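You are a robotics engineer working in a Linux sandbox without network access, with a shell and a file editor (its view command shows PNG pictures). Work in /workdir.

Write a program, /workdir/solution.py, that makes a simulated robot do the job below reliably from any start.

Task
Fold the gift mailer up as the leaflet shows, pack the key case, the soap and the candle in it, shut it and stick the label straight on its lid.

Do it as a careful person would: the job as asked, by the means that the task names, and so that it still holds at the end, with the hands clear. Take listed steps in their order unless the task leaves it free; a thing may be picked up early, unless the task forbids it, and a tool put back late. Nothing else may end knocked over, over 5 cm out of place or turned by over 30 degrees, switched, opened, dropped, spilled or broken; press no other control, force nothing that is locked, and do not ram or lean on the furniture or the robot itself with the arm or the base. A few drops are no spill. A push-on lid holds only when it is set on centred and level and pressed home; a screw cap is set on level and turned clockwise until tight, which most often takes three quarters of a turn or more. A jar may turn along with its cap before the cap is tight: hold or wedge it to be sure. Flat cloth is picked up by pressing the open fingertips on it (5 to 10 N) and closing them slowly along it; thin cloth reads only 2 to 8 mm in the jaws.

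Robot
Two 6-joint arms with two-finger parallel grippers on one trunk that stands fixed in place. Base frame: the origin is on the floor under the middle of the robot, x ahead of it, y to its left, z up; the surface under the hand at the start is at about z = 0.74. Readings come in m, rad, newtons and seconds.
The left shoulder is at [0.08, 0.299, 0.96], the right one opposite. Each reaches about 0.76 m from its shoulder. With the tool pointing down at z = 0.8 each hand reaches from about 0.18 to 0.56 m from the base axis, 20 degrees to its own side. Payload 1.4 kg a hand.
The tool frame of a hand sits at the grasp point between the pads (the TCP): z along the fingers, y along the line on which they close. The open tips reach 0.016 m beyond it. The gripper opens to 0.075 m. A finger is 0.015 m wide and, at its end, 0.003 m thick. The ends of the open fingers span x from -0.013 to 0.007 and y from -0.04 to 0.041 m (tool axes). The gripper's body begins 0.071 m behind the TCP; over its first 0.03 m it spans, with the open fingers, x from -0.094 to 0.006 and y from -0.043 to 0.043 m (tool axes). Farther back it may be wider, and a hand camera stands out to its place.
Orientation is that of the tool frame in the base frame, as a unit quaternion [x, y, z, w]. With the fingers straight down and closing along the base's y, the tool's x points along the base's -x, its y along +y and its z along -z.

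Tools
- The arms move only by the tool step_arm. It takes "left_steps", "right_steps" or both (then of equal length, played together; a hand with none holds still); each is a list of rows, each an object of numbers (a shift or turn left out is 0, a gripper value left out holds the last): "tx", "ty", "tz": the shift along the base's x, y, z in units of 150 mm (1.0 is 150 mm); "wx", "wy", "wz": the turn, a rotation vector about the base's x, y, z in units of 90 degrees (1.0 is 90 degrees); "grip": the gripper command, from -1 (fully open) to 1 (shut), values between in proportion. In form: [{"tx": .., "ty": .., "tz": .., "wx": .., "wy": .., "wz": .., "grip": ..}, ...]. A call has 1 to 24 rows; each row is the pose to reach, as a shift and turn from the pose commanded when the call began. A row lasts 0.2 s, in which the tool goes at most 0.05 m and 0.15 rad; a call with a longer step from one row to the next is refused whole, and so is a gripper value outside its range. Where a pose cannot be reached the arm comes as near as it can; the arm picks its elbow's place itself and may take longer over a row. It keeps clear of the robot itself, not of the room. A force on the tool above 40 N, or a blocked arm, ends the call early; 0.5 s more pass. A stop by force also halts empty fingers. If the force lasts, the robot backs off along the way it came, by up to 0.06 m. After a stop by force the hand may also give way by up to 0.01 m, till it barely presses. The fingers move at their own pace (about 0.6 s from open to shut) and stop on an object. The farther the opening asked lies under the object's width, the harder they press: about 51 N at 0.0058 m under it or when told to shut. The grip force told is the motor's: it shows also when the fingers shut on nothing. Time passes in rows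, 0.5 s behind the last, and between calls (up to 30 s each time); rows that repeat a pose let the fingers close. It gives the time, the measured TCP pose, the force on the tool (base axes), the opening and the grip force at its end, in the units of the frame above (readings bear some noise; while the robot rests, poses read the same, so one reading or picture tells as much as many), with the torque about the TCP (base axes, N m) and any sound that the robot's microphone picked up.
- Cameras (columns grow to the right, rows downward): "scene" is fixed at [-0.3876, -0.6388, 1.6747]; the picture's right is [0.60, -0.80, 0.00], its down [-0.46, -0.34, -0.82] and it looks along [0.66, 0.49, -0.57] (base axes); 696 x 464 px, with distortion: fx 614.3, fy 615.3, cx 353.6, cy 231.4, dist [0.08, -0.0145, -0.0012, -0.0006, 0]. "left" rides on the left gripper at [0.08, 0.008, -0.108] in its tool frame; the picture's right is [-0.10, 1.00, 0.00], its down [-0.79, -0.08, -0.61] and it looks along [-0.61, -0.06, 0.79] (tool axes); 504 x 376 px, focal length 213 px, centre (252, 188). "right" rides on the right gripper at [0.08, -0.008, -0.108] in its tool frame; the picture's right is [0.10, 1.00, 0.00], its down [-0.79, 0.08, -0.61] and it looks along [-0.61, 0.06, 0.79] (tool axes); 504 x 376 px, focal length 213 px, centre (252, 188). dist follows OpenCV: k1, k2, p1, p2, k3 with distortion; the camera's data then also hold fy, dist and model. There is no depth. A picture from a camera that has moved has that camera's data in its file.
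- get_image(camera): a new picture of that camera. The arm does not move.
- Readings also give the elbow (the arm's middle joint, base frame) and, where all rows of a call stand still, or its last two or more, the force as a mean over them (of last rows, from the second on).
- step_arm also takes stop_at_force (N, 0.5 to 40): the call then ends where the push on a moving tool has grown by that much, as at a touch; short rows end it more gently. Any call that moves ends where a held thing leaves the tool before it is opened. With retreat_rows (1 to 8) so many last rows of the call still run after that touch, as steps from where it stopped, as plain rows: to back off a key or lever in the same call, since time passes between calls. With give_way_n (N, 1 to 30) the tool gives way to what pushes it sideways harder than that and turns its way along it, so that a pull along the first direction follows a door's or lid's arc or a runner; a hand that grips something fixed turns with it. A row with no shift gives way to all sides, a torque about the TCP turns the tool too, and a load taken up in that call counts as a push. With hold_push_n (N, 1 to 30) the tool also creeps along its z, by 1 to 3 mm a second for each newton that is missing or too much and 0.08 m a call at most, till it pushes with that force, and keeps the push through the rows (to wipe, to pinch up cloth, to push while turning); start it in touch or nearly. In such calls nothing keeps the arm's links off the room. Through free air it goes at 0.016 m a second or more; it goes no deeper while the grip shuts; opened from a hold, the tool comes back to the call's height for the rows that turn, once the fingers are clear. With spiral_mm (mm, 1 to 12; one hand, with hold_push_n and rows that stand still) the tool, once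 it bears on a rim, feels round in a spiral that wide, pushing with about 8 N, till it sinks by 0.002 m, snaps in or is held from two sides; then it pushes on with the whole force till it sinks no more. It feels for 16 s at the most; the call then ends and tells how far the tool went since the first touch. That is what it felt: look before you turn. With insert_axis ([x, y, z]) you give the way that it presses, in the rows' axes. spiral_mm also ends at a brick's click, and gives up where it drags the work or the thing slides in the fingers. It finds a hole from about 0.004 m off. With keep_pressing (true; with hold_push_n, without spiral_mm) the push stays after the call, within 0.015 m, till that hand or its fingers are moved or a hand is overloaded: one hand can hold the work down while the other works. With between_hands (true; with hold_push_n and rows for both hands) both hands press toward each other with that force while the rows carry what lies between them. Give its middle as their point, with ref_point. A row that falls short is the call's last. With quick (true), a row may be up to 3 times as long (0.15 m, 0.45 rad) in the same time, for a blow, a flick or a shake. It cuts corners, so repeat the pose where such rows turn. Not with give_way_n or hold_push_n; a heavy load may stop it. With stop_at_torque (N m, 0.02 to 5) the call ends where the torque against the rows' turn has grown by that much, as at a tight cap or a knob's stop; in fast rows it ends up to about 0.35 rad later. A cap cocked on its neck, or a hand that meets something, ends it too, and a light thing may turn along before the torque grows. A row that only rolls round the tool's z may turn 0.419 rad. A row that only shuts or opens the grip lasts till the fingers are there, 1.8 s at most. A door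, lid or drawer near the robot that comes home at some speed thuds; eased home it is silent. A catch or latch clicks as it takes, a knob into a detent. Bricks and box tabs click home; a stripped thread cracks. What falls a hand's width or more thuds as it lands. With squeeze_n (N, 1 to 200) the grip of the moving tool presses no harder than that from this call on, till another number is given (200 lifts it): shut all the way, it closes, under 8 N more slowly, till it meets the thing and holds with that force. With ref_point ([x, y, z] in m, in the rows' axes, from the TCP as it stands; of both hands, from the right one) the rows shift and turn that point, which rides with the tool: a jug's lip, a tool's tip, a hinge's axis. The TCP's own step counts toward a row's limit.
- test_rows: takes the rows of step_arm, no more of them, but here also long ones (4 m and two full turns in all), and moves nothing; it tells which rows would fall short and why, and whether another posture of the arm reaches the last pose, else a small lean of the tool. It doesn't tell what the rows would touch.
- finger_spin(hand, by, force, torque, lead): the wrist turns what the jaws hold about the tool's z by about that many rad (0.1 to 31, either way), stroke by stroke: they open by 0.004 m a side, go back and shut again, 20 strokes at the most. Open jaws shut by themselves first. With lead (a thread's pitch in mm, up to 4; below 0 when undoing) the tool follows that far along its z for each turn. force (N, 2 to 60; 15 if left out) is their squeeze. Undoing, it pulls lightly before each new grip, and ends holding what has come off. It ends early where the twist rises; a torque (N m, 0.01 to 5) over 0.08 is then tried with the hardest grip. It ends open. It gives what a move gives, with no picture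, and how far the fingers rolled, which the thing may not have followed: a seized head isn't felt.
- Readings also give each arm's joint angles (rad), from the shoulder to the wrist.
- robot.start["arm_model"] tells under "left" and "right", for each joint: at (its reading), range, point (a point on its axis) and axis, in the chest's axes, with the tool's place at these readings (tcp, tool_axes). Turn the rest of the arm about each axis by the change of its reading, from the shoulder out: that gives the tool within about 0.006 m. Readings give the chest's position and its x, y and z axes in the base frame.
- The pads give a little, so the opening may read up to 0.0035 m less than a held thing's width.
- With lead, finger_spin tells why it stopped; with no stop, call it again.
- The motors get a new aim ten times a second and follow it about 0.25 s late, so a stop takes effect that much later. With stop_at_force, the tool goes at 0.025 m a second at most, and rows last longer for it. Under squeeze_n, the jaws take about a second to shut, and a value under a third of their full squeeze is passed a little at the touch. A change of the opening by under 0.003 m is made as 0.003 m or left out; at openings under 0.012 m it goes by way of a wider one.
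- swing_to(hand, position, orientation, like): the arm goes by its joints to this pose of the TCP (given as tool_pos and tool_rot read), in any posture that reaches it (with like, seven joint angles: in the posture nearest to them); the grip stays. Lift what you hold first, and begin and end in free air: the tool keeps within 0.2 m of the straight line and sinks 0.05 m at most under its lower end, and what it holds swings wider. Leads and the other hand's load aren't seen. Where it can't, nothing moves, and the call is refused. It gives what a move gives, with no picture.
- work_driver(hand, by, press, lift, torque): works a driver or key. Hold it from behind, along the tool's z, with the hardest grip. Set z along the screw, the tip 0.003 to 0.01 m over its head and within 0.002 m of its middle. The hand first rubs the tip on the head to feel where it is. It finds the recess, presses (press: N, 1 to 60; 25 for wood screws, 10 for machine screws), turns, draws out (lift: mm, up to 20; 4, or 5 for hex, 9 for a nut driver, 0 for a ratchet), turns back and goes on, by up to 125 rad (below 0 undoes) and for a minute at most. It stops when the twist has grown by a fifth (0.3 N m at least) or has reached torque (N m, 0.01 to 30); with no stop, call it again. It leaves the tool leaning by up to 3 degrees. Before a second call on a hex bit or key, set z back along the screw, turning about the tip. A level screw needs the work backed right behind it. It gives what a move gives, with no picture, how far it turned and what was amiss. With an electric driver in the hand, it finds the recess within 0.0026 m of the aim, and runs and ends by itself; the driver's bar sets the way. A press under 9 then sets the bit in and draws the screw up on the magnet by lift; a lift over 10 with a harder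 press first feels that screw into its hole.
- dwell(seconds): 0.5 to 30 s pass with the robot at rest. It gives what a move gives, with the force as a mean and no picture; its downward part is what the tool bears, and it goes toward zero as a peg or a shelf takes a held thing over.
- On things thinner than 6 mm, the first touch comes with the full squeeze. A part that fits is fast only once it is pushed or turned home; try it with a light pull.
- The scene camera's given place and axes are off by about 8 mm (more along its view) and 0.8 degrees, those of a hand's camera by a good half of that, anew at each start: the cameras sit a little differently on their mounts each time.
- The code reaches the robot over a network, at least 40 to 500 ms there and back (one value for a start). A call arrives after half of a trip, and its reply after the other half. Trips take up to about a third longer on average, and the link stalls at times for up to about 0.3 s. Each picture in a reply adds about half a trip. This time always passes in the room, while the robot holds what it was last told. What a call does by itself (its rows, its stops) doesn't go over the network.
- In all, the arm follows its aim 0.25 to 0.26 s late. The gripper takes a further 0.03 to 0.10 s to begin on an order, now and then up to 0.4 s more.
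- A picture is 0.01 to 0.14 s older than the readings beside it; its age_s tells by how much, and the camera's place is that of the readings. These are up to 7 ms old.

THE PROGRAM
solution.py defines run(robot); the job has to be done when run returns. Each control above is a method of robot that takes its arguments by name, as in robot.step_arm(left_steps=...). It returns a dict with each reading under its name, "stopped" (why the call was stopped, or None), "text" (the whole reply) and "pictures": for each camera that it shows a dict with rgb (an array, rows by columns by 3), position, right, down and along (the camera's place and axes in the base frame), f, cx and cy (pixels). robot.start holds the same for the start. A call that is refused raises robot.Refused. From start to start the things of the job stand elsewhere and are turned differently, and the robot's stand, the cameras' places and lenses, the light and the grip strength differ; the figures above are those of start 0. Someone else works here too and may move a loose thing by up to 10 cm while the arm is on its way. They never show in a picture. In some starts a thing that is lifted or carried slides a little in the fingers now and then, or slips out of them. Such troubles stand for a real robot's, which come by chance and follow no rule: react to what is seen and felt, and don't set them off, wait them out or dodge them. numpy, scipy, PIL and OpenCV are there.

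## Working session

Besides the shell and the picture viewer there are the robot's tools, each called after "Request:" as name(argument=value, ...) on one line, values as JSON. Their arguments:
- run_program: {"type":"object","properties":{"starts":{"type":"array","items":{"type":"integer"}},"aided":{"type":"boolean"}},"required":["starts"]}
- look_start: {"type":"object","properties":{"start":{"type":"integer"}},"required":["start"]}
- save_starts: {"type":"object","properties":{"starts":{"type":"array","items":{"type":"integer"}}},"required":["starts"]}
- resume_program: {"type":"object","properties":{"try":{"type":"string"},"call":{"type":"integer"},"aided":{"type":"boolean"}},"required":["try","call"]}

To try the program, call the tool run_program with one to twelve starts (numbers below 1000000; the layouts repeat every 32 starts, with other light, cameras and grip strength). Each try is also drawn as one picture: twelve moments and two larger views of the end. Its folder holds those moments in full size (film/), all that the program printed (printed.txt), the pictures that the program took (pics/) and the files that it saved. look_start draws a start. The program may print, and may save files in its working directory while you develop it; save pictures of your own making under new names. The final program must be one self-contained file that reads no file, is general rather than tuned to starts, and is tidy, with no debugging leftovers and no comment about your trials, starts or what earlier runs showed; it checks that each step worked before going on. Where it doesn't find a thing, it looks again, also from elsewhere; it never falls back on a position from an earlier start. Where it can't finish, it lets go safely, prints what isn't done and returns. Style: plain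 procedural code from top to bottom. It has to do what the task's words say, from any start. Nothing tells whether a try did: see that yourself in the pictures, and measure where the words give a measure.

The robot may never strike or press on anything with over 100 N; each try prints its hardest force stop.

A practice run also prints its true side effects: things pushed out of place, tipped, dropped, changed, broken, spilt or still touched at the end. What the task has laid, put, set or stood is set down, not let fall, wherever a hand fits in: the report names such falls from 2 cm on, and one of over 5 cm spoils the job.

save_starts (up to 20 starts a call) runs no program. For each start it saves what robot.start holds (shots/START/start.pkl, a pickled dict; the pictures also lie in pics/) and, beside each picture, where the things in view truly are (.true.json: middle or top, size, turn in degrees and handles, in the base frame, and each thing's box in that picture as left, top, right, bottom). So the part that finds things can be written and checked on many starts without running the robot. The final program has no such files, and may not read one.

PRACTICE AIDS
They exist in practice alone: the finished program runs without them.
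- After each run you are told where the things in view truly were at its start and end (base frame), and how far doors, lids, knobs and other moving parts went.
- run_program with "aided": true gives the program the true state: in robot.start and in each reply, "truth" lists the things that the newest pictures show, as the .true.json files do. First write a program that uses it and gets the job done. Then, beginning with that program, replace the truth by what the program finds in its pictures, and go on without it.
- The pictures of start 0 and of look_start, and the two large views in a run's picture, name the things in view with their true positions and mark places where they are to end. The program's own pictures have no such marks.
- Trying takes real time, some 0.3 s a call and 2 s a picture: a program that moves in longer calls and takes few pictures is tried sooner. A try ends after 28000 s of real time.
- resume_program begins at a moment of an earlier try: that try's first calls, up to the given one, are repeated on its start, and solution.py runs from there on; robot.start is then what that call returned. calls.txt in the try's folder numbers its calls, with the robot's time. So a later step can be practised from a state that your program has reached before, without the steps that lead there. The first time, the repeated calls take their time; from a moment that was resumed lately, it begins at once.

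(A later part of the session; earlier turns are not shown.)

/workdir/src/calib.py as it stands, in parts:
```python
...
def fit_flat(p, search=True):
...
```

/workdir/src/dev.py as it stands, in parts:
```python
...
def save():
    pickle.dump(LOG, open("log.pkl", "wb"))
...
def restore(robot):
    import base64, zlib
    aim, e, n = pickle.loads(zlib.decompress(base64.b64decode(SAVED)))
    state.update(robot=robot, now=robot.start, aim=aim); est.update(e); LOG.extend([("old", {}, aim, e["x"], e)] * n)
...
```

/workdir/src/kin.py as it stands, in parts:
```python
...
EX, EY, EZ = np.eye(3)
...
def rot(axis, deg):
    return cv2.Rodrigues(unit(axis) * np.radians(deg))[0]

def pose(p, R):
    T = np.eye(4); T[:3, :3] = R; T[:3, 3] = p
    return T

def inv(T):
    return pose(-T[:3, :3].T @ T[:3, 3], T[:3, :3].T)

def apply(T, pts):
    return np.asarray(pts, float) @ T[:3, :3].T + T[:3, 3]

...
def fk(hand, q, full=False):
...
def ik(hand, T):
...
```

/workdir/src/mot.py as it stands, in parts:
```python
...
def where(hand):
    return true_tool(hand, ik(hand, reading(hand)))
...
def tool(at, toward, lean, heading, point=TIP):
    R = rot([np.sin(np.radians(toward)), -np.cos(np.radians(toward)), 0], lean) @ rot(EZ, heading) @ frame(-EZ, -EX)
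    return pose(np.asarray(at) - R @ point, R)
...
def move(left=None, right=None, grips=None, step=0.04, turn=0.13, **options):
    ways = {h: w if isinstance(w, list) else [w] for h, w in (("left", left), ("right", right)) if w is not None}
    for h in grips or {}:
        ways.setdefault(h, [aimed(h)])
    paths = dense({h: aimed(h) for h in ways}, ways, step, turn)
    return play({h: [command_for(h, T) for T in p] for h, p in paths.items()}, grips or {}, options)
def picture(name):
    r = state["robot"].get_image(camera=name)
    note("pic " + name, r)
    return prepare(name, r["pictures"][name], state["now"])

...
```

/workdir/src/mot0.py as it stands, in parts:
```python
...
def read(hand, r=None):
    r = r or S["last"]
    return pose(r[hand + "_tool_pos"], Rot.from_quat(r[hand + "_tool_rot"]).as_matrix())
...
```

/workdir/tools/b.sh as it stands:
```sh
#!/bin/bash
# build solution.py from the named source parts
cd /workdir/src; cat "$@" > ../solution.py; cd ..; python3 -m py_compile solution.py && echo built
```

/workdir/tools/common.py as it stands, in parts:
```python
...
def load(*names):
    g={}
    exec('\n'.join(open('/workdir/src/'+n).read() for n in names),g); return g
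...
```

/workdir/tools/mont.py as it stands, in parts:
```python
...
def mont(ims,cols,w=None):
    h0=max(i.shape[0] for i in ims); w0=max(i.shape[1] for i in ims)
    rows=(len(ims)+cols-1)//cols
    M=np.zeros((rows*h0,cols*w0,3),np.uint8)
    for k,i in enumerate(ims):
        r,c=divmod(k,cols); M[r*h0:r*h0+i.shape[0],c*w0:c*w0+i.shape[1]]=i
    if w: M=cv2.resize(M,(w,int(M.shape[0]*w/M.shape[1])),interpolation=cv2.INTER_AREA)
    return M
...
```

View /workdir/tmp/m.png

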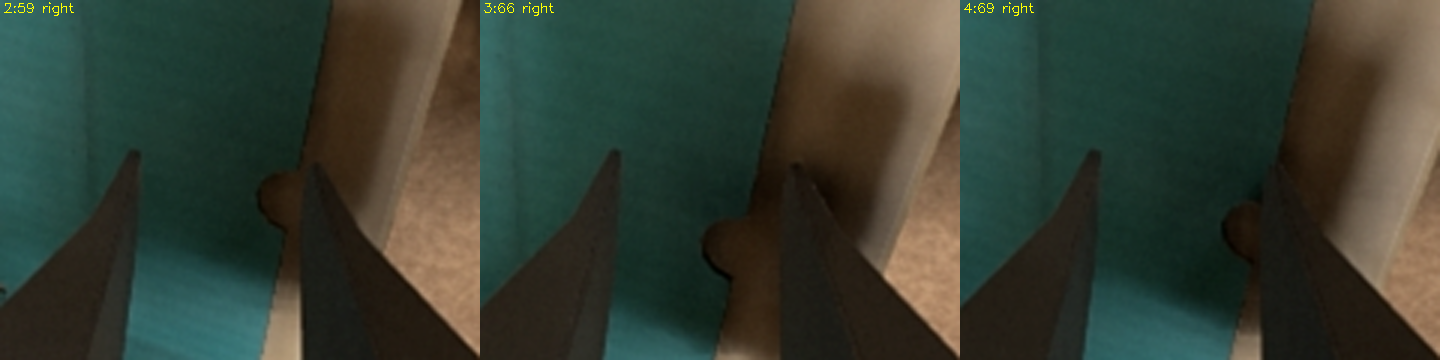

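```bash
cd /workdir
cat > tools/body.py <<'E'
import sys; sys.path.insert(0,'/workdir/tools')
from common import *
from scipy.spatial import ConvexHull, cKDTree
G=load('kin.py','calib.py','mot.py'); apply,inv,pose,rot,fk,ik=[G[k] for k in 'apply inv pose rot fk ik'.split()]
def boxp(x,y,z): return np.array([(a,b,c) for a in x for b in y for c in z],float)
def cyl(a,b,r,n=12):
    a,b=np.array(a,float),np.array(b,float);d=(b-a)/np.linalg.norm(b-a);u=np.cross(d,[.3,.5,.8]);u/=np.linalg.norm(u);v=np.cross(d,u)
    return np.array([p+r*(np.cos(t)*u+np.sin(t)*v) for p in(a,b) for t in np.arange(n)*2*np.pi/n])
def hand_parts(opening):
    o=opening*500;P={}
    sec=[(16,-5,6,2.5,2.5),(3.5,-19,7,3,4),(-18,-36,6.5,4,10),(-32,-60,6,5,16),(-42,-94,6,6,19),(-58,-94,6,8,22)]
    for s in(1,-1):
        for i,(a,b) in enumerate(zip(sec,sec[1:])):
            P[f'finger{s}_{i}']=np.array([p for z,x0,x1,t0,t1 in(a,b) for p in((x0,s*o,z),(x1,s*o,z),(x0,s*(o+t0),z),(x1,s*(o+t1),z))])
    P['rail']=boxp((-94,6),(-43,43),(-58,-90));P['motor']=cyl((-44,0,-90),(-44,0,-145),29)
    P['wrist']=cyl((-44,0,-145),(-44,0,-195),30)
    P['stalk']=cyl((-20,0,-112),(85,0,-118),7);P['camera']=boxp((72,102),(-24,24),(-100,-132))
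    return {k:v/1000 for k,v in P.items()}
def arm_parts(hand,T,opening):
    P={k:apply(T,v) for k,v in hand_parts(opening).items()}
    q=ik(hand,T)
    if q is not None:
        _,J,A=fk(hand,q,True);w=apply(T,[-0.044,0,-0.1663])
        P['j5']=cyl(w+A[4]*0.03,w-A[4]*0.065,0.03);P['j4']=cyl(J[3]-A[3]*0.035,J[3]+A[3]*0.035,0.032);P['l4']=cyl(J[3],w,0.028)
        up=np.cross(J[3]-J[2],A[3]);P['fore']=cyl(J[2]+(J[3]-J[2])*0.2+0.045*up/np.linalg.norm(up),J[3],0.03);P['upper']=cyl(J[1],J[2],0.034)
    return P
def draw(im,p,C,parts,col=(0,255,255),sc=1):
    for v in parts.values():
        if (apply(inv(C),v)[:,2]<0.02).any(): continue
        uv=G['project'](p,C,v)*sc+(sc-1)/2
        cv2.polylines(im,[cv2.convexHull((uv*8).astype(np.int32))],True,col,1,cv2.LINE_AA,3)
def overlay(L,i,sc=1):
    e=L[i];n=e[0][4:];r=[k for k in L[:i] if k[0]=='step'][-1][1];G['est'].update(L[-1][4]);p=G['prepare'](n,e[1]['pictures'][n],r);C=G['camera'](p)
    im=cv2.resize(cv2.convertScaleAbs(p['rgb'][...,::-1],alpha=1.8),None,fx=sc,fy=sc,interpolation=cv2.INTER_CUBIC)
    for h in('left','right'):
        if h!=n: draw(im,p,C,arm_parts(h,G['true_tool'](h,np.delete(r[h+'_joint angles'],2)),r[h+'_opening']),sc=sc)
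    return im
E
cat > src/p2.py <<'E'
def run(robot):
  try:
    restore(robot); fit_flat(picture("right"))
    move(left=tool([0.36,0.22,0.95],-90,20,0),right=tool([0.33,-0.12,0.80],0,0,0),grips={"left":-1,"right":1})
    move(left=tool([0.36,0.10,0.87],-90,75,0)); picture("left"); picture("scene")
    move(right=tool([0.33,-0.15,0.80],0,0,90),grips={"right":-1}); picture("left"); picture("scene")
    move(right=tool([0.33,-0.15,0.80],0,0,-40)); picture("left"); picture("scene")
    move(left=tool([0.36,0.10,0.95],-90,85,0)); picture("left"); picture("right")
  finally: save()
E
tools/b.sh kin.py calib.py mot.py dev.py saved.py p2.py
```

```text
built
```

Request:
resume_program(try="013_start9", call=36)

```text
start 9: the program ran to its end; ended at 63 s after 19 calls; force stops 0; side effects: none; picture: runs/021_start9/film.png
truly, at the start (base frame, m): gift mailer middle [0.353, 0.012, 0.741], turned -91.0 degrees; key case middle [0.653, 0.314, 0.748], turned 112.0 degrees; gift mailer inside top [0.357, 0.012, 0.743], turned -91.0 degrees; soap middle [0.425, 0.365, 0.748], turned 13.0 degrees; candle middle [0.485, 0.252, 0.749], turned -59.0 degrees; label middle [0.29, -0.354, 0.815], turned -105.0 degrees; label feeder middle [0.327, -0.364, 0.777], turned -105.0 degrees; gift mailer left inner wall middle [0.359, 0.21, 0.741], turned to -0.0 degrees (shut 90.0, open 0.0); gift mailer left wall top middle [0.358, 0.173, 0.741], turned to -0.0 degrees (shut 90.0, open 0.0); gift mailer left outer wall middle [0.357, 0.135, 0.741], turned to -0.0 degrees (shut 90.0, open 0.0); gift mailer left front ear middle [0.272, 0.122, 0.741], turned to -0.0 degrees (shut 90.0, open 0.0); gift mailer left back ear middle [0.441, 0.118, 0.741],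 turned to 0.0 degrees (shut 90.0, open 0.0); gift mailer front wall middle [0.268, 0.014, 0.741], turned to 0.0 degrees (shut 90.0, open 0.0); gift mailer left lid wing middle [0.526, 0.11, 0.741], turned to 0.0 degrees (shut 90.0, open 0.0); gift mailer back wall middle [0.44, 0.01, 0.741], turned to -0.0 degrees (shut 90.0, open 0.0); gift mailer right inner wall middle [0.348, -0.186, 0.741], turned to -0.0 degrees (shut 90.0, open 0.0)
truly, at the end (base frame, m): gift mailer middle [0.358, 0.009, 0.742], turned -91.0 degrees; key case middle [0.653, 0.314, 0.748], turned 112.0 degrees; gift mailer inside top [0.362, 0.009, 0.743], turned -91.0 degrees; soap middle [0.425, 0.365, 0.748], turned 13.0 degrees; candle middle [0.485, 0.252, 0.749], turned -59.0 degrees; label middle [0.29, -0.354, 0.815], turned -105.0 degrees; gift mailer right wall top middle [0.355, -0.152, 0.742], turned to -0.0 degrees (shut 90.0, open 0.0); gift mailer right outer wall middle [0.355, -0.114, 0.742], turned to -0.0 degrees (shut 90.0, open 0.0); gift mailer right inner wall middle [0.354, -0.189, 0.742], turned to -0.0 degrees (shut 90.0, open 0.0); gift mailer right front ear middle [0.271, -0.097, 0.742], turned to 0.0 degrees (shut 90.0, open 0.0); gift mailer right back ear middle [0.44, -0.101, 0.742], turned to 0.0 degrees (shut 90.0, open 0.0); gift mailer front wall middle [0.272, 0.011, 0.742], turned to 0.1 degrees (shut 90.0, open 0.0); gift mailer back wall middle [0.444, 0.007, 0.741], turned to 0.0 degrees (shut 90.0, open 0.0); gift mailer left outer wall middle [0.361, 0.132, 0.742], turned to -0.0 degrees (shut 90.0, open 0.0); gift mailer left wall top middle [0.361, 0.17, 0.742], turned to 0.0 degrees (shut 90.0, open 0.0); gift mailer right lid wing middle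 [0.526, -0.097, 0.742], turned to 0.0 degrees (shut 90.0, open 0.0)
truly, parts that move: gift mailer left inner wall turns from 90 (shut) to 0 (open) degrees: -0 at the start, -0 to -0 on the way, 0 at the end; gift mailer left wall top turns from 90 (shut) to 0 (open) degrees: -0 at the start, -0 to -0 on the way, 0 at the end; gift mailer left outer wall turns from 90 (shut) to 0 (open) degrees: -0 at the start, -0 to -0 on the way, -0 at the end; gift mailer left front ear turns from 90 (shut) to 0 (open) degrees: -0 at the start, -0 to -0 on the way, 0 at the end; gift mailer left back ear turns from 90 (shut) to 0 (open) degrees: 0 at the start, 0 to 0 on the way, 0 at the end; gift mailer front wall turns from 90 (shut) to 0 (open) degrees: 0 at the start, 0 to 0.1 on the way, 0.1 at the end; gift mailer left lid wing turns from 90 (shut) to 0 (open) degrees: 0 at the start, 0 to 0 on the way, 0 at the end; gift mailer back wall turns from 90 (shut) to 0 (open) degrees: -0 at the start, -0 to -0 on the way, 0 at the end
```

```bash
cd /workdir && python3 - <<'E'
import sys; sys.path.insert(0,'tools')
from body import *
L=pickle.load(open('runs/021_start9/log.pkl','rb'))
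I=[i for i,e in enumerate(L) if e[0].startswith('pic')][1:]
a=[np.rot90(overlay(L,i,3),-1)[150:950,100:700].copy() for i in (I[0],I[2],I[4])]
b=[overlay(L,i,2)[100:900,300:900] for i in (I[1],I[3],I[5])]
cv2.imwrite('tmp/m.png',mont(a+b,3,1600))
E
```

```text
(no output)
```

View /workdir/tmp/m.png

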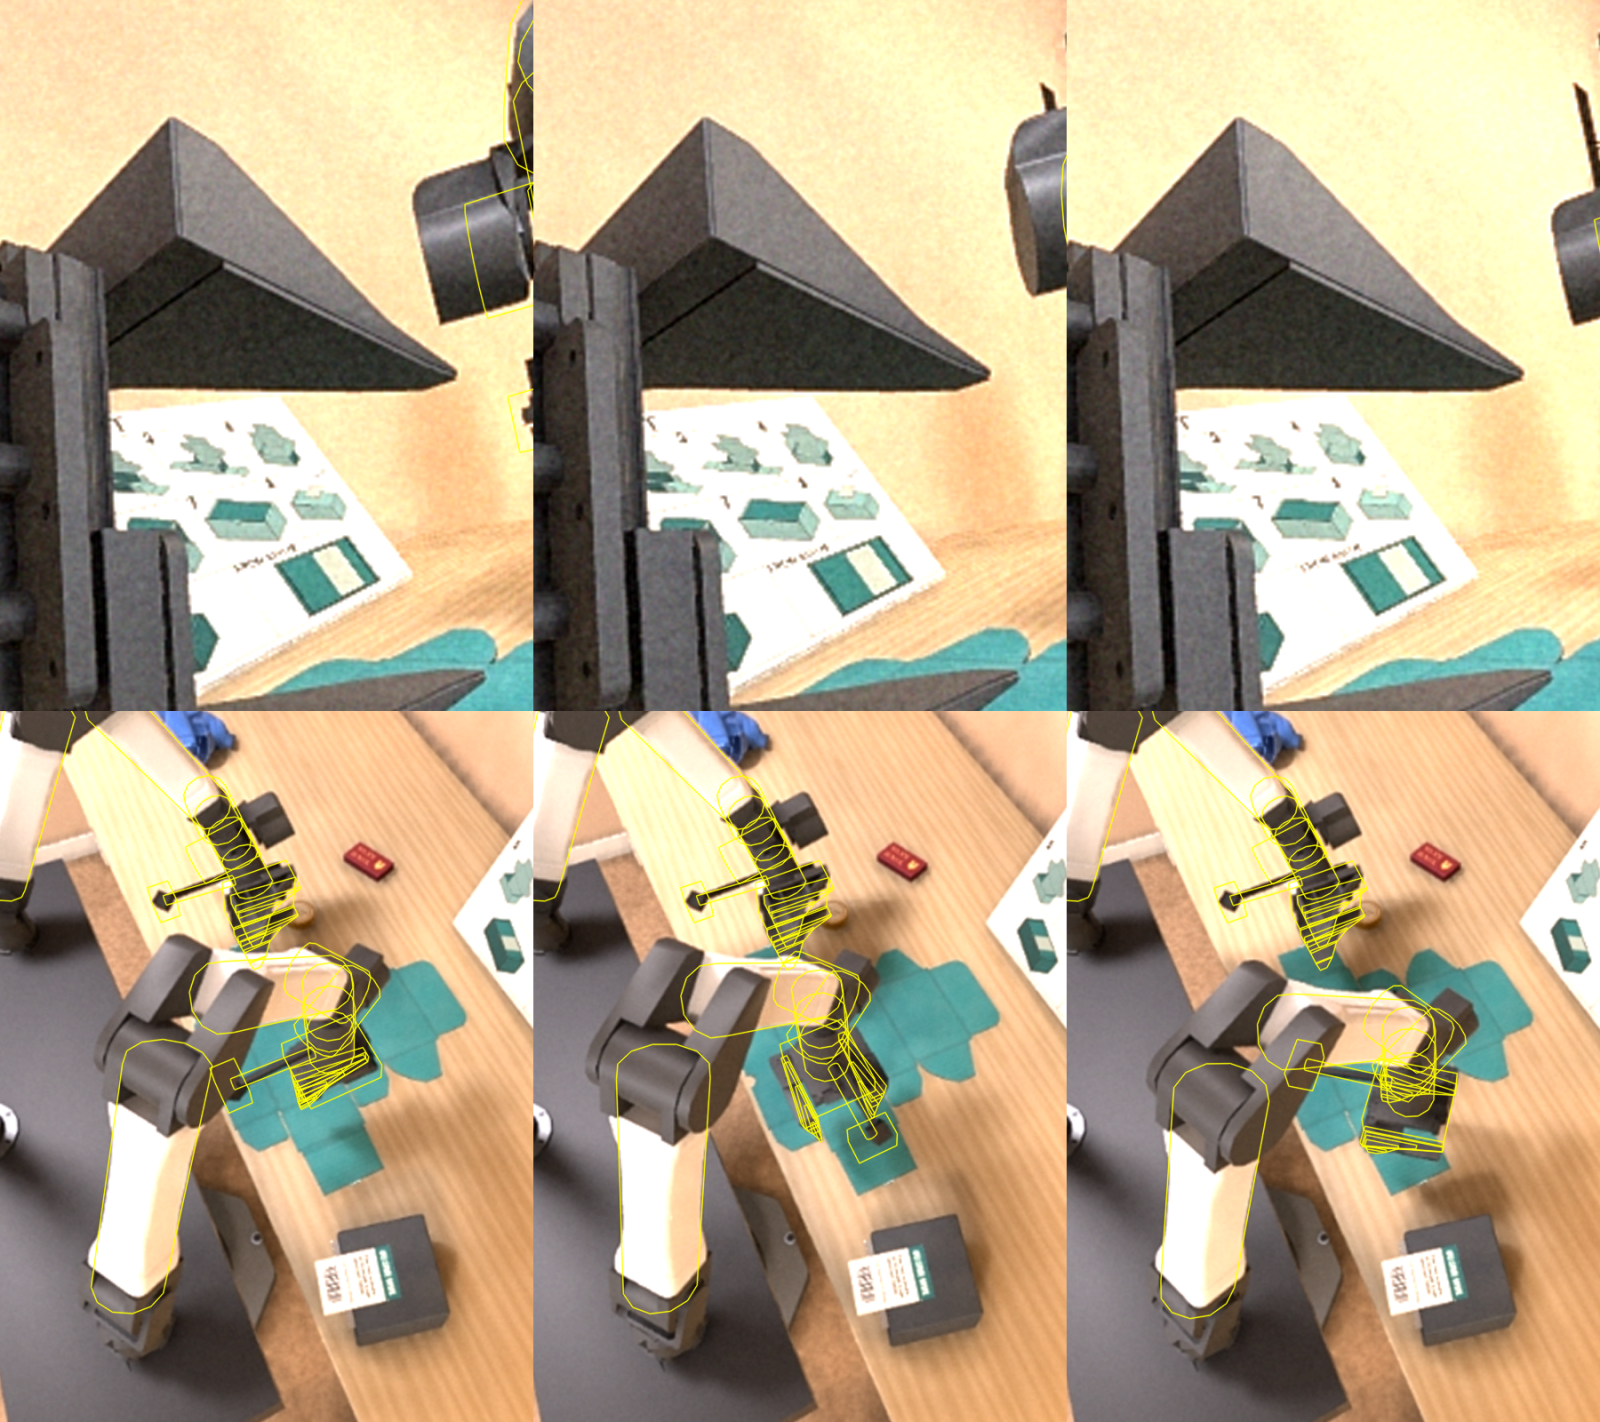

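```bash
cd /workdir && python3 - <<'E'
s=open('tools/body.py').read()
s=s.replace("P['j5']=cyl(w+A[4]*0.03,w-A[4]*0.065,0.03)","a5=A[4]*G['SIDE'][hand];P['j5']=cyl(w+a5*0.03,w+a5*0.088,0.03)")
s=s.replace("P['l4']=cyl(J[3],w,0.028)","P['l4']=cyl(J[3],w+a5*0.05,0.024)")
s=s.replace("boxp((72,102),(-24,24),(-100,-132))","boxp((76,100),(-16,16),(-104,-130))").replace("(85,0,-118),7)","(85,0,-118),5)")
open('tools/body.py','w').write(s)
import sys; sys.path.insert(0,'tools')
from body import *
L=pickle.load(open('runs/021_start9/log.pkl','rb'))
I=[i for i,e in enumerate(L) if e[0].startswith('pic')][1:]
a=[np.rot90(overlay(L,i,2),-1)[100:800,330:752].copy() for i in (I[0],I[2],I[4],I[6])]
cv2.imwrite('tmp/m.png',mont(a,4))
E
```

```text
(no output)
```

View /workdir/tmp/m.png

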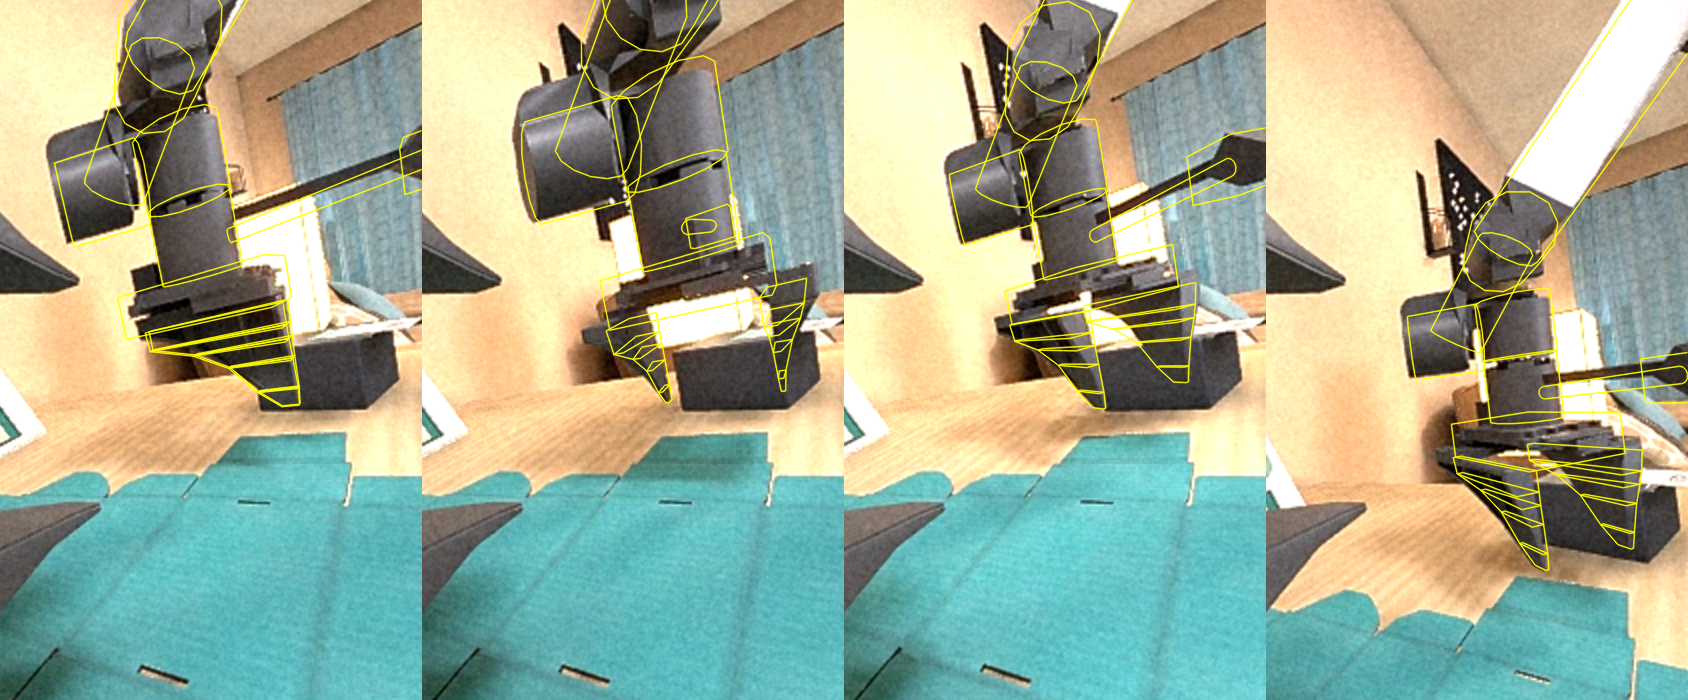

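```bash
cd /workdir && cat > src/box.py <<'E'

# Panels of the blank in the mailer's frame (mm; x to its right, y toward the lid): parent, crease, outline.
PANELS = {"base": (None, None, [(88.2, -51.5), (88.2, 51.5), (-88.2, 51.5), (-88.2, -51.5)]),
          "front": ("base", (0, -51.5), [(85, -120.4), (85, -51.5), (-85, -51.5), (-85, -120.4)]),
          "back": ("base", (0, 51.5), [(85, 51.5), (85, 120.4), (-85, 120.4), (-85, 51.5)]),
          "lid": ("back", (0, 120.4), [(77.5, 120.4), (77.5, 220), (-77.5, 220), (-77.5, 120.4)]),
          "tuck": ("lid", (0, 220), [(72.2, 220), (72.2, 263.4), (67.6, 275.7), (55.3, 283.2), (-55.3, 283.2), (-67.6, 275.7), (-72.2, 263.4), (-72.2, 220)])}
for side, s in (("left", -1), ("right", 1)):
    for name, parent, crease, outline in (
            ("front ear", "front", 85, [(85, -118.6), (107.6, -116.9), (132.2, -102.5), (132.2, -58), (130, -53), (85, -53)]),
            ("back ear", "back", 85, [(85, 53), (130, 53), (132.2, 58), (132.2, 102.5), (107.6, 116.9), (85, 118.6)]),
            ("outer", "base", 88.2, [(88.2, -52.3), (157.3, -52.3), (157.3, 52.3), (88.2, 52.3)]),
            ("top", side + " outer", 157.3, [(157.3, -48.8), (164.1, -48.8), (164.1, 48.8), (157.3, 48.8)]),
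            ("inner", side + " top", 164.1, [(164.1, -48.6), (231.5, -45.7), (231.5, 45.7), (164.1, 48.6)]),
            ("wing", "lid", 77.5, [(77.5, 123.2), (91.6, 126.6), (106.2, 133.8), (122.3, 147.7), (136.8, 166.5), (136.8, 192.7), (77.5, 213.8)])):
        PANELS[side + " " + name] = (parent, (crease * s, 0), [(x * s, y) for x, y in outline[::s]])
CREASE_Z = 0.0014
def panel_poses(folds):
    """Where each panel's flat coordinates lie in the mailer's frame when the creases are bent by these angles."""
    out = {}
    for name, (parent, crease, _) in PANELS.items():
        out[name] = np.eye(4)
        if parent:
            p = np.array([crease[0] / 1000, crease[1] / 1000, CREASE_Z])
            R = rot(np.cross([*crease, 0], EZ), folds.get(name, 0))
            out[name] = out[parent] @ pose(p - R @ p, R)
    return out
E
sed -i "s/G=load('kin.py','calib.py','mot.py')/G=load('kin.py','calib.py','box.py','mot.py')/; s/cyl((-20,0,-112),(85,0,-118),5)/cyl((-20,0,-120),(85,0,-121),6)/; s/w+a5\*0.088,0.03/w+a5*0.09,0.033/" tools/body.py
cat >> tools/body.py <<'E'
def surface(v,step):
    H=ConvexHull(v,qhull_options='QJ');out=[]
    for a,b,c in v[H.simplices]:
        n=int(max(np.linalg.norm(b-a),np.linalg.norm(c-a))/step)+1
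        i,j=np.meshgrid(np.arange(n+1),np.arange(n+1));k=i+j<=n
        out.append(a+np.outer(i[k]/n,b-a)+np.outer(j[k]/n,c-a))
    out=np.vstack(out);return out[np.unique(np.round(out/step*1.3).astype(int),axis=0,return_index=True)[1]]
_c={}
def cloud(hand,T,opening):
    key=round(opening,3)
    if key not in _c:
        _c[key]={}
        for k,v in hand_parts(opening).items():
            n={'finger1':'f+','finger-1':'f-'}.get(k.split('_')[0],k)
            if k.endswith('_0'): n='tip'+n[1]
            _c[key][n]=np.vstack([_c[key].get(n,np.zeros((0,3))),surface(v,0.0015 if k.endswith('_0') else 0.003 if n[0]=='f' else 0.006)])
    out={k:apply(T,v) for k,v in _c[key].items()}
    for k,v in arm_parts(hand,T,opening).items():
        if k in('j5','j4','l4','fore'):
            a,b=v[:12],v[12:];out[k]=np.vstack([a+(b-a)*t for t in np.linspace(0,1,int(np.linalg.norm(b[0]-a[0])/0.01)+2)]+[a*0.5+a.mean(0)*0.5,b*0.5+b.mean(0)*0.5])
    return out
def poly_dist(xy,poly):
    a=np.array(poly)/1000;d=np.roll(a,-1,0)-a;r=xy[:,None]-a
    t=np.clip((r*d).sum(2)/(d*d).sum(1),0,1);D=np.linalg.norm(r-t[...,None]*d,axis=2).min(1)
    return np.where((d[:,0]*r[...,1]-d[:,1]*r[...,0]>=0).all(1),0,D)
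def vs_box(cl,folds,limit=8):
    B=G['box_pose']();out={}
    names=np.concatenate([[k]*len(v) for k,v in cl.items()]);pts=np.vstack(list(cl.values()))
    for n,T in G['panel_poses'](folds).items():
        v=apply(inv(B@T),pts);k=np.abs(v[:,2]-0.0014)<limit/1000+0.002
        if not k.any(): continue
        d=np.hypot(poly_dist(v[k,:2],G['PANELS'][n][2]),np.maximum(0,np.abs(v[k,2]-0.0014)-0.0013))*1000
        for part in set(names[k][d<limit]): out[f'{part}/{n}']=round(float(d[names[k]==part].min()),0)
    for k,v in cl.items():
        z=(v[:,2].min()-0.74)*1000
        if z<limit and not k.startswith('tip') and not(k[0]=='f' and k[1] in'+-' and z>2): out[k+'/table']=round(z)
    return out
def vs_hand(a,b):
    nb=np.concatenate([[k]*len(v) for k,v in b.items()]);t=cKDTree(np.vstack(list(b.values())));best=(999,'')
    for k,v in a.items():
        d,i=t.query(v,distance_upper_bound=0.08)
        if d.min()*1000<best[0]: best=(round(d.min()*1000),k+'/'+nb[i[d.argmin()]])
    return best
def reach(hand,T):
    q=ik(hand,T)
    if q is None: return 'UNREACH'
    m=np.minimum(q-G['Q_LOW'],G['Q_HIGH']-q);w=apply(T,[-0.044,0,-0.1663])
    return ('' if m.min()>0.12 else f'J{m.argmin()+1}:{m.min():.2f} ')+('' if q[2]>0.45 else f'straight{q[2]:.2f} ')+('' if w[0]>0.215 else f'wrist x={w[0]:.3f}')
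def setbox(x,y,yaw): G['est']['x'][:48]=0; G['est']['x'][54:57]=[x,y,np.radians(yaw)]
def report(tag,folds,left=None,right=None,limit=6):
    cl={h:cloud(h,*v) for h,v in(('left',left),('right',right)) if v};s=f'{tag}:'
    for h,v in(('left',left),('right',right)):
        if v: s+=f' {h[0].upper()}[{reach(h,v[0])} '+' '.join(f'{k}={d:.0f}' for k,d in sorted(vs_box(cl[h],folds,limit).items()))+']'
    if len(cl)==2: s+=' gap %s %s'%vs_hand(cl['left'],cl['right'])
    print(s)
def sketch(folds,left=None,right=None,views=((0,-89),(-90,0),(180,0)),S=1.1,w=520,h=400):
    B=G['box_pose']();ims=[]
    for az,el in views:
        f=np.array([np.cos(np.radians(el))*np.cos(np.radians(az)),np.cos(np.radians(el))*np.sin(np.radians(az)),np.sin(np.radians(el))]);r=G['unit'](np.cross(f,[0,0,1]));d=np.cross(f,r)
        c=B[:3,3]+[0,0,0.12];U=lambda v:(np.c_[(v-c)@r,(v-c)@d]*1000*S+[w/2,h/2]);items=[]
        for n,T in G['panel_poses'](folds).items():
            v=apply(B@T,np.c_[np.array(G['PANELS'][n][2])/1000,np.full(len(G['PANELS'][n][2]),0.0014)]);items.append((v,(190,190,90)))
        for hd,v,col in(('left',left,(150,150,255)),('right',right,(150,230,150))):
            if v: items+=[(k,col) for k in arm_parts(hd,*v).values()]
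        im=np.full((h,w,3),255,'u1')
        for v,col in sorted(items,key=lambda k:-(k[0]@f).mean()):
            H=cv2.convexHull((U(v)*8).astype(np.int32));o=im.copy();cv2.fillPoly(o,[H],col,cv2.LINE_AA,3);im=cv2.addWeighted(o,.6,im,.4,0);cv2.polylines(im,[H],True,(60,60,60),1,cv2.LINE_AA,3)
        ims.append(im)
    return ims
tool,facing,W=G['tool'],G['facing'],G['on_box']
E
python3 - <<'E'
import sys; sys.path.insert(0,'tools')
from body import *
setbox(0.39,0,-90)
def R(p,back,side=0,o=0.04):
    R0=facing(np.zeros(3),90,back,side,-1,np.zeros(3))[:3,:3];return facing(p,90,back,side,-1,np.array([0.001,-o/2*np.sign(R0[0,1]),0.016])),o
report('run20',{},(tool(W(15,30,3),-70,40,0),0),R(W(28,-120,1),22))
for hd in(-30,-60,-90):
  for tw,ln in((-90,25),(-90,35),(-110,30)):
    for a,r in((0,69),(65,45)):
        report(f'{hd} {tw} {ln} {a}',{'front':a},(tool(W(10,35,4),tw,ln,hd),0),R(W(28,-51.5-r*np.cos(np.radians(a))-2,r*np.sin(np.radians(a))+1),22,o=0.03),limit=1)
E
```

```text
run20: L[ tip+/base=0 tip-/base=0] R[ tip+/front=0] gap 1 camera/rail
-30 -90 25 0: L[ tip+/base=0 tip-/base=0] R[wrist x=0.213 ] gap 40 camera/rail
-30 -90 25 65: L[ tip+/base=0 tip-/base=0] R[ f+/front=0 tip+/front=0] gap 10 camera/f-
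-30 -90 35 0: L[ tip+/base=0 tip-/base=0] R[wrist x=0.213 ] gap 46 camera/rail
-30 -90 35 65: L[ tip+/base=0 tip-/base=0] R[ f+/front=0 tip+/front=0] gap 30 camera/f-
-30 -110 30 0: L[ tip+/base=0 tip-/base=1] R[wrist x=0.213 ] gap 63 camera/rail
-30 -110 30 65: L[ tip+/base=0 tip-/base=1] R[ f+/front=0 tip+/front=0] gap 27 camera/f-
-60 -90 25 0: L[ tip+/base=0 tip-/base=0] R[wrist x=0.213 ] gap 999 
-60 -90 25 65: L[ tip+/base=0 tip-/base=0] R[ f+/front=0 tip+/front=0] gap 45 rail/f-
-60 -90 35 0: L[ tip+/base=0 tip-/base=0] R[wrist x=0.213 ] gap 999 
-60 -90 35 65: L[ tip+/base=0 tip-/base=0] R[ f+/front=0 tip+/front=0] gap 44 fore/j5
-60 -110 30 0: L[ tip+/base=0 tip-/base=0] R[wrist x=0.213 ] gap 999 
-60 -110 30 65: L[ tip+/base=0 tip-/base=0] R[ f+/front=0 tip+/front=0] gap 60 fore/j5
-90 -90 25 0: L[ tip+/base=0 tip-/base=0] R[wrist x=0.213 ] gap 999 
-90 -90 25 65: L[ tip+/base=0 tip-/base=0] R[ f+/front=0 tip+/front=0] gap 35 fore/j5
-90 -90 35 0: L[ tip+/base=0 tip-/base=0] R[wrist x=0.213 ] gap 999 
-90 -90 35 65: L[ tip+/base=0 tip-/base=0] R[ f+/front=0 tip+/front=0] gap 25 j4/j5
-90 -110 30 0: L[ tip+/base=0 tip-/base=0] R[wrist x=0.213 ] gap 999 
-90 -110 30 65: L[ tip+/base=0 tip-/base=0] R[ f+/front=0 tip+/front=0] gap 55 fore/j5
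```

```bash
cd /workdir; ls src tools; wc -l src/*.py tools/*.py; cat tools/b.sh
```

```text
src:
box.py
calib.py
dev.py
kin.py
mot.py
mot0.py
p1.py
p2.py
p3.py
saved.py
vis0.py

tools:
b.sh
body.py
calib1.py
calib2.py
calib3.py
ck.py
common.py
mont.py
pics.py
stiff.py
tr.py
   27 src/box.py
  172 src/calib.py
   49 src/dev.py
   68 src/kin.py
   93 src/mot.py
  102 src/mot0.py
   20 src/p1.py
    9 src/p2.py
   15 src/p3.py
    1 src/saved.py
   86 src/vis0.py
  107 tools/body.py
   22 tools/calib1.py
   35 tools/calib2.py
   37 tools/calib3.py
    5 tools/ck.py
   32 tools/common.py
   16 tools/mont.py
   15 tools/pics.py
   17 tools/stiff.py
   13 tools/tr.py
  941 total
#!/bin/bash
# build solution.py from the named source parts
cd /workdir/src; cat "$@" > ../solution.py; cd ..; python3 -m py_compile solution.py && echo built
```

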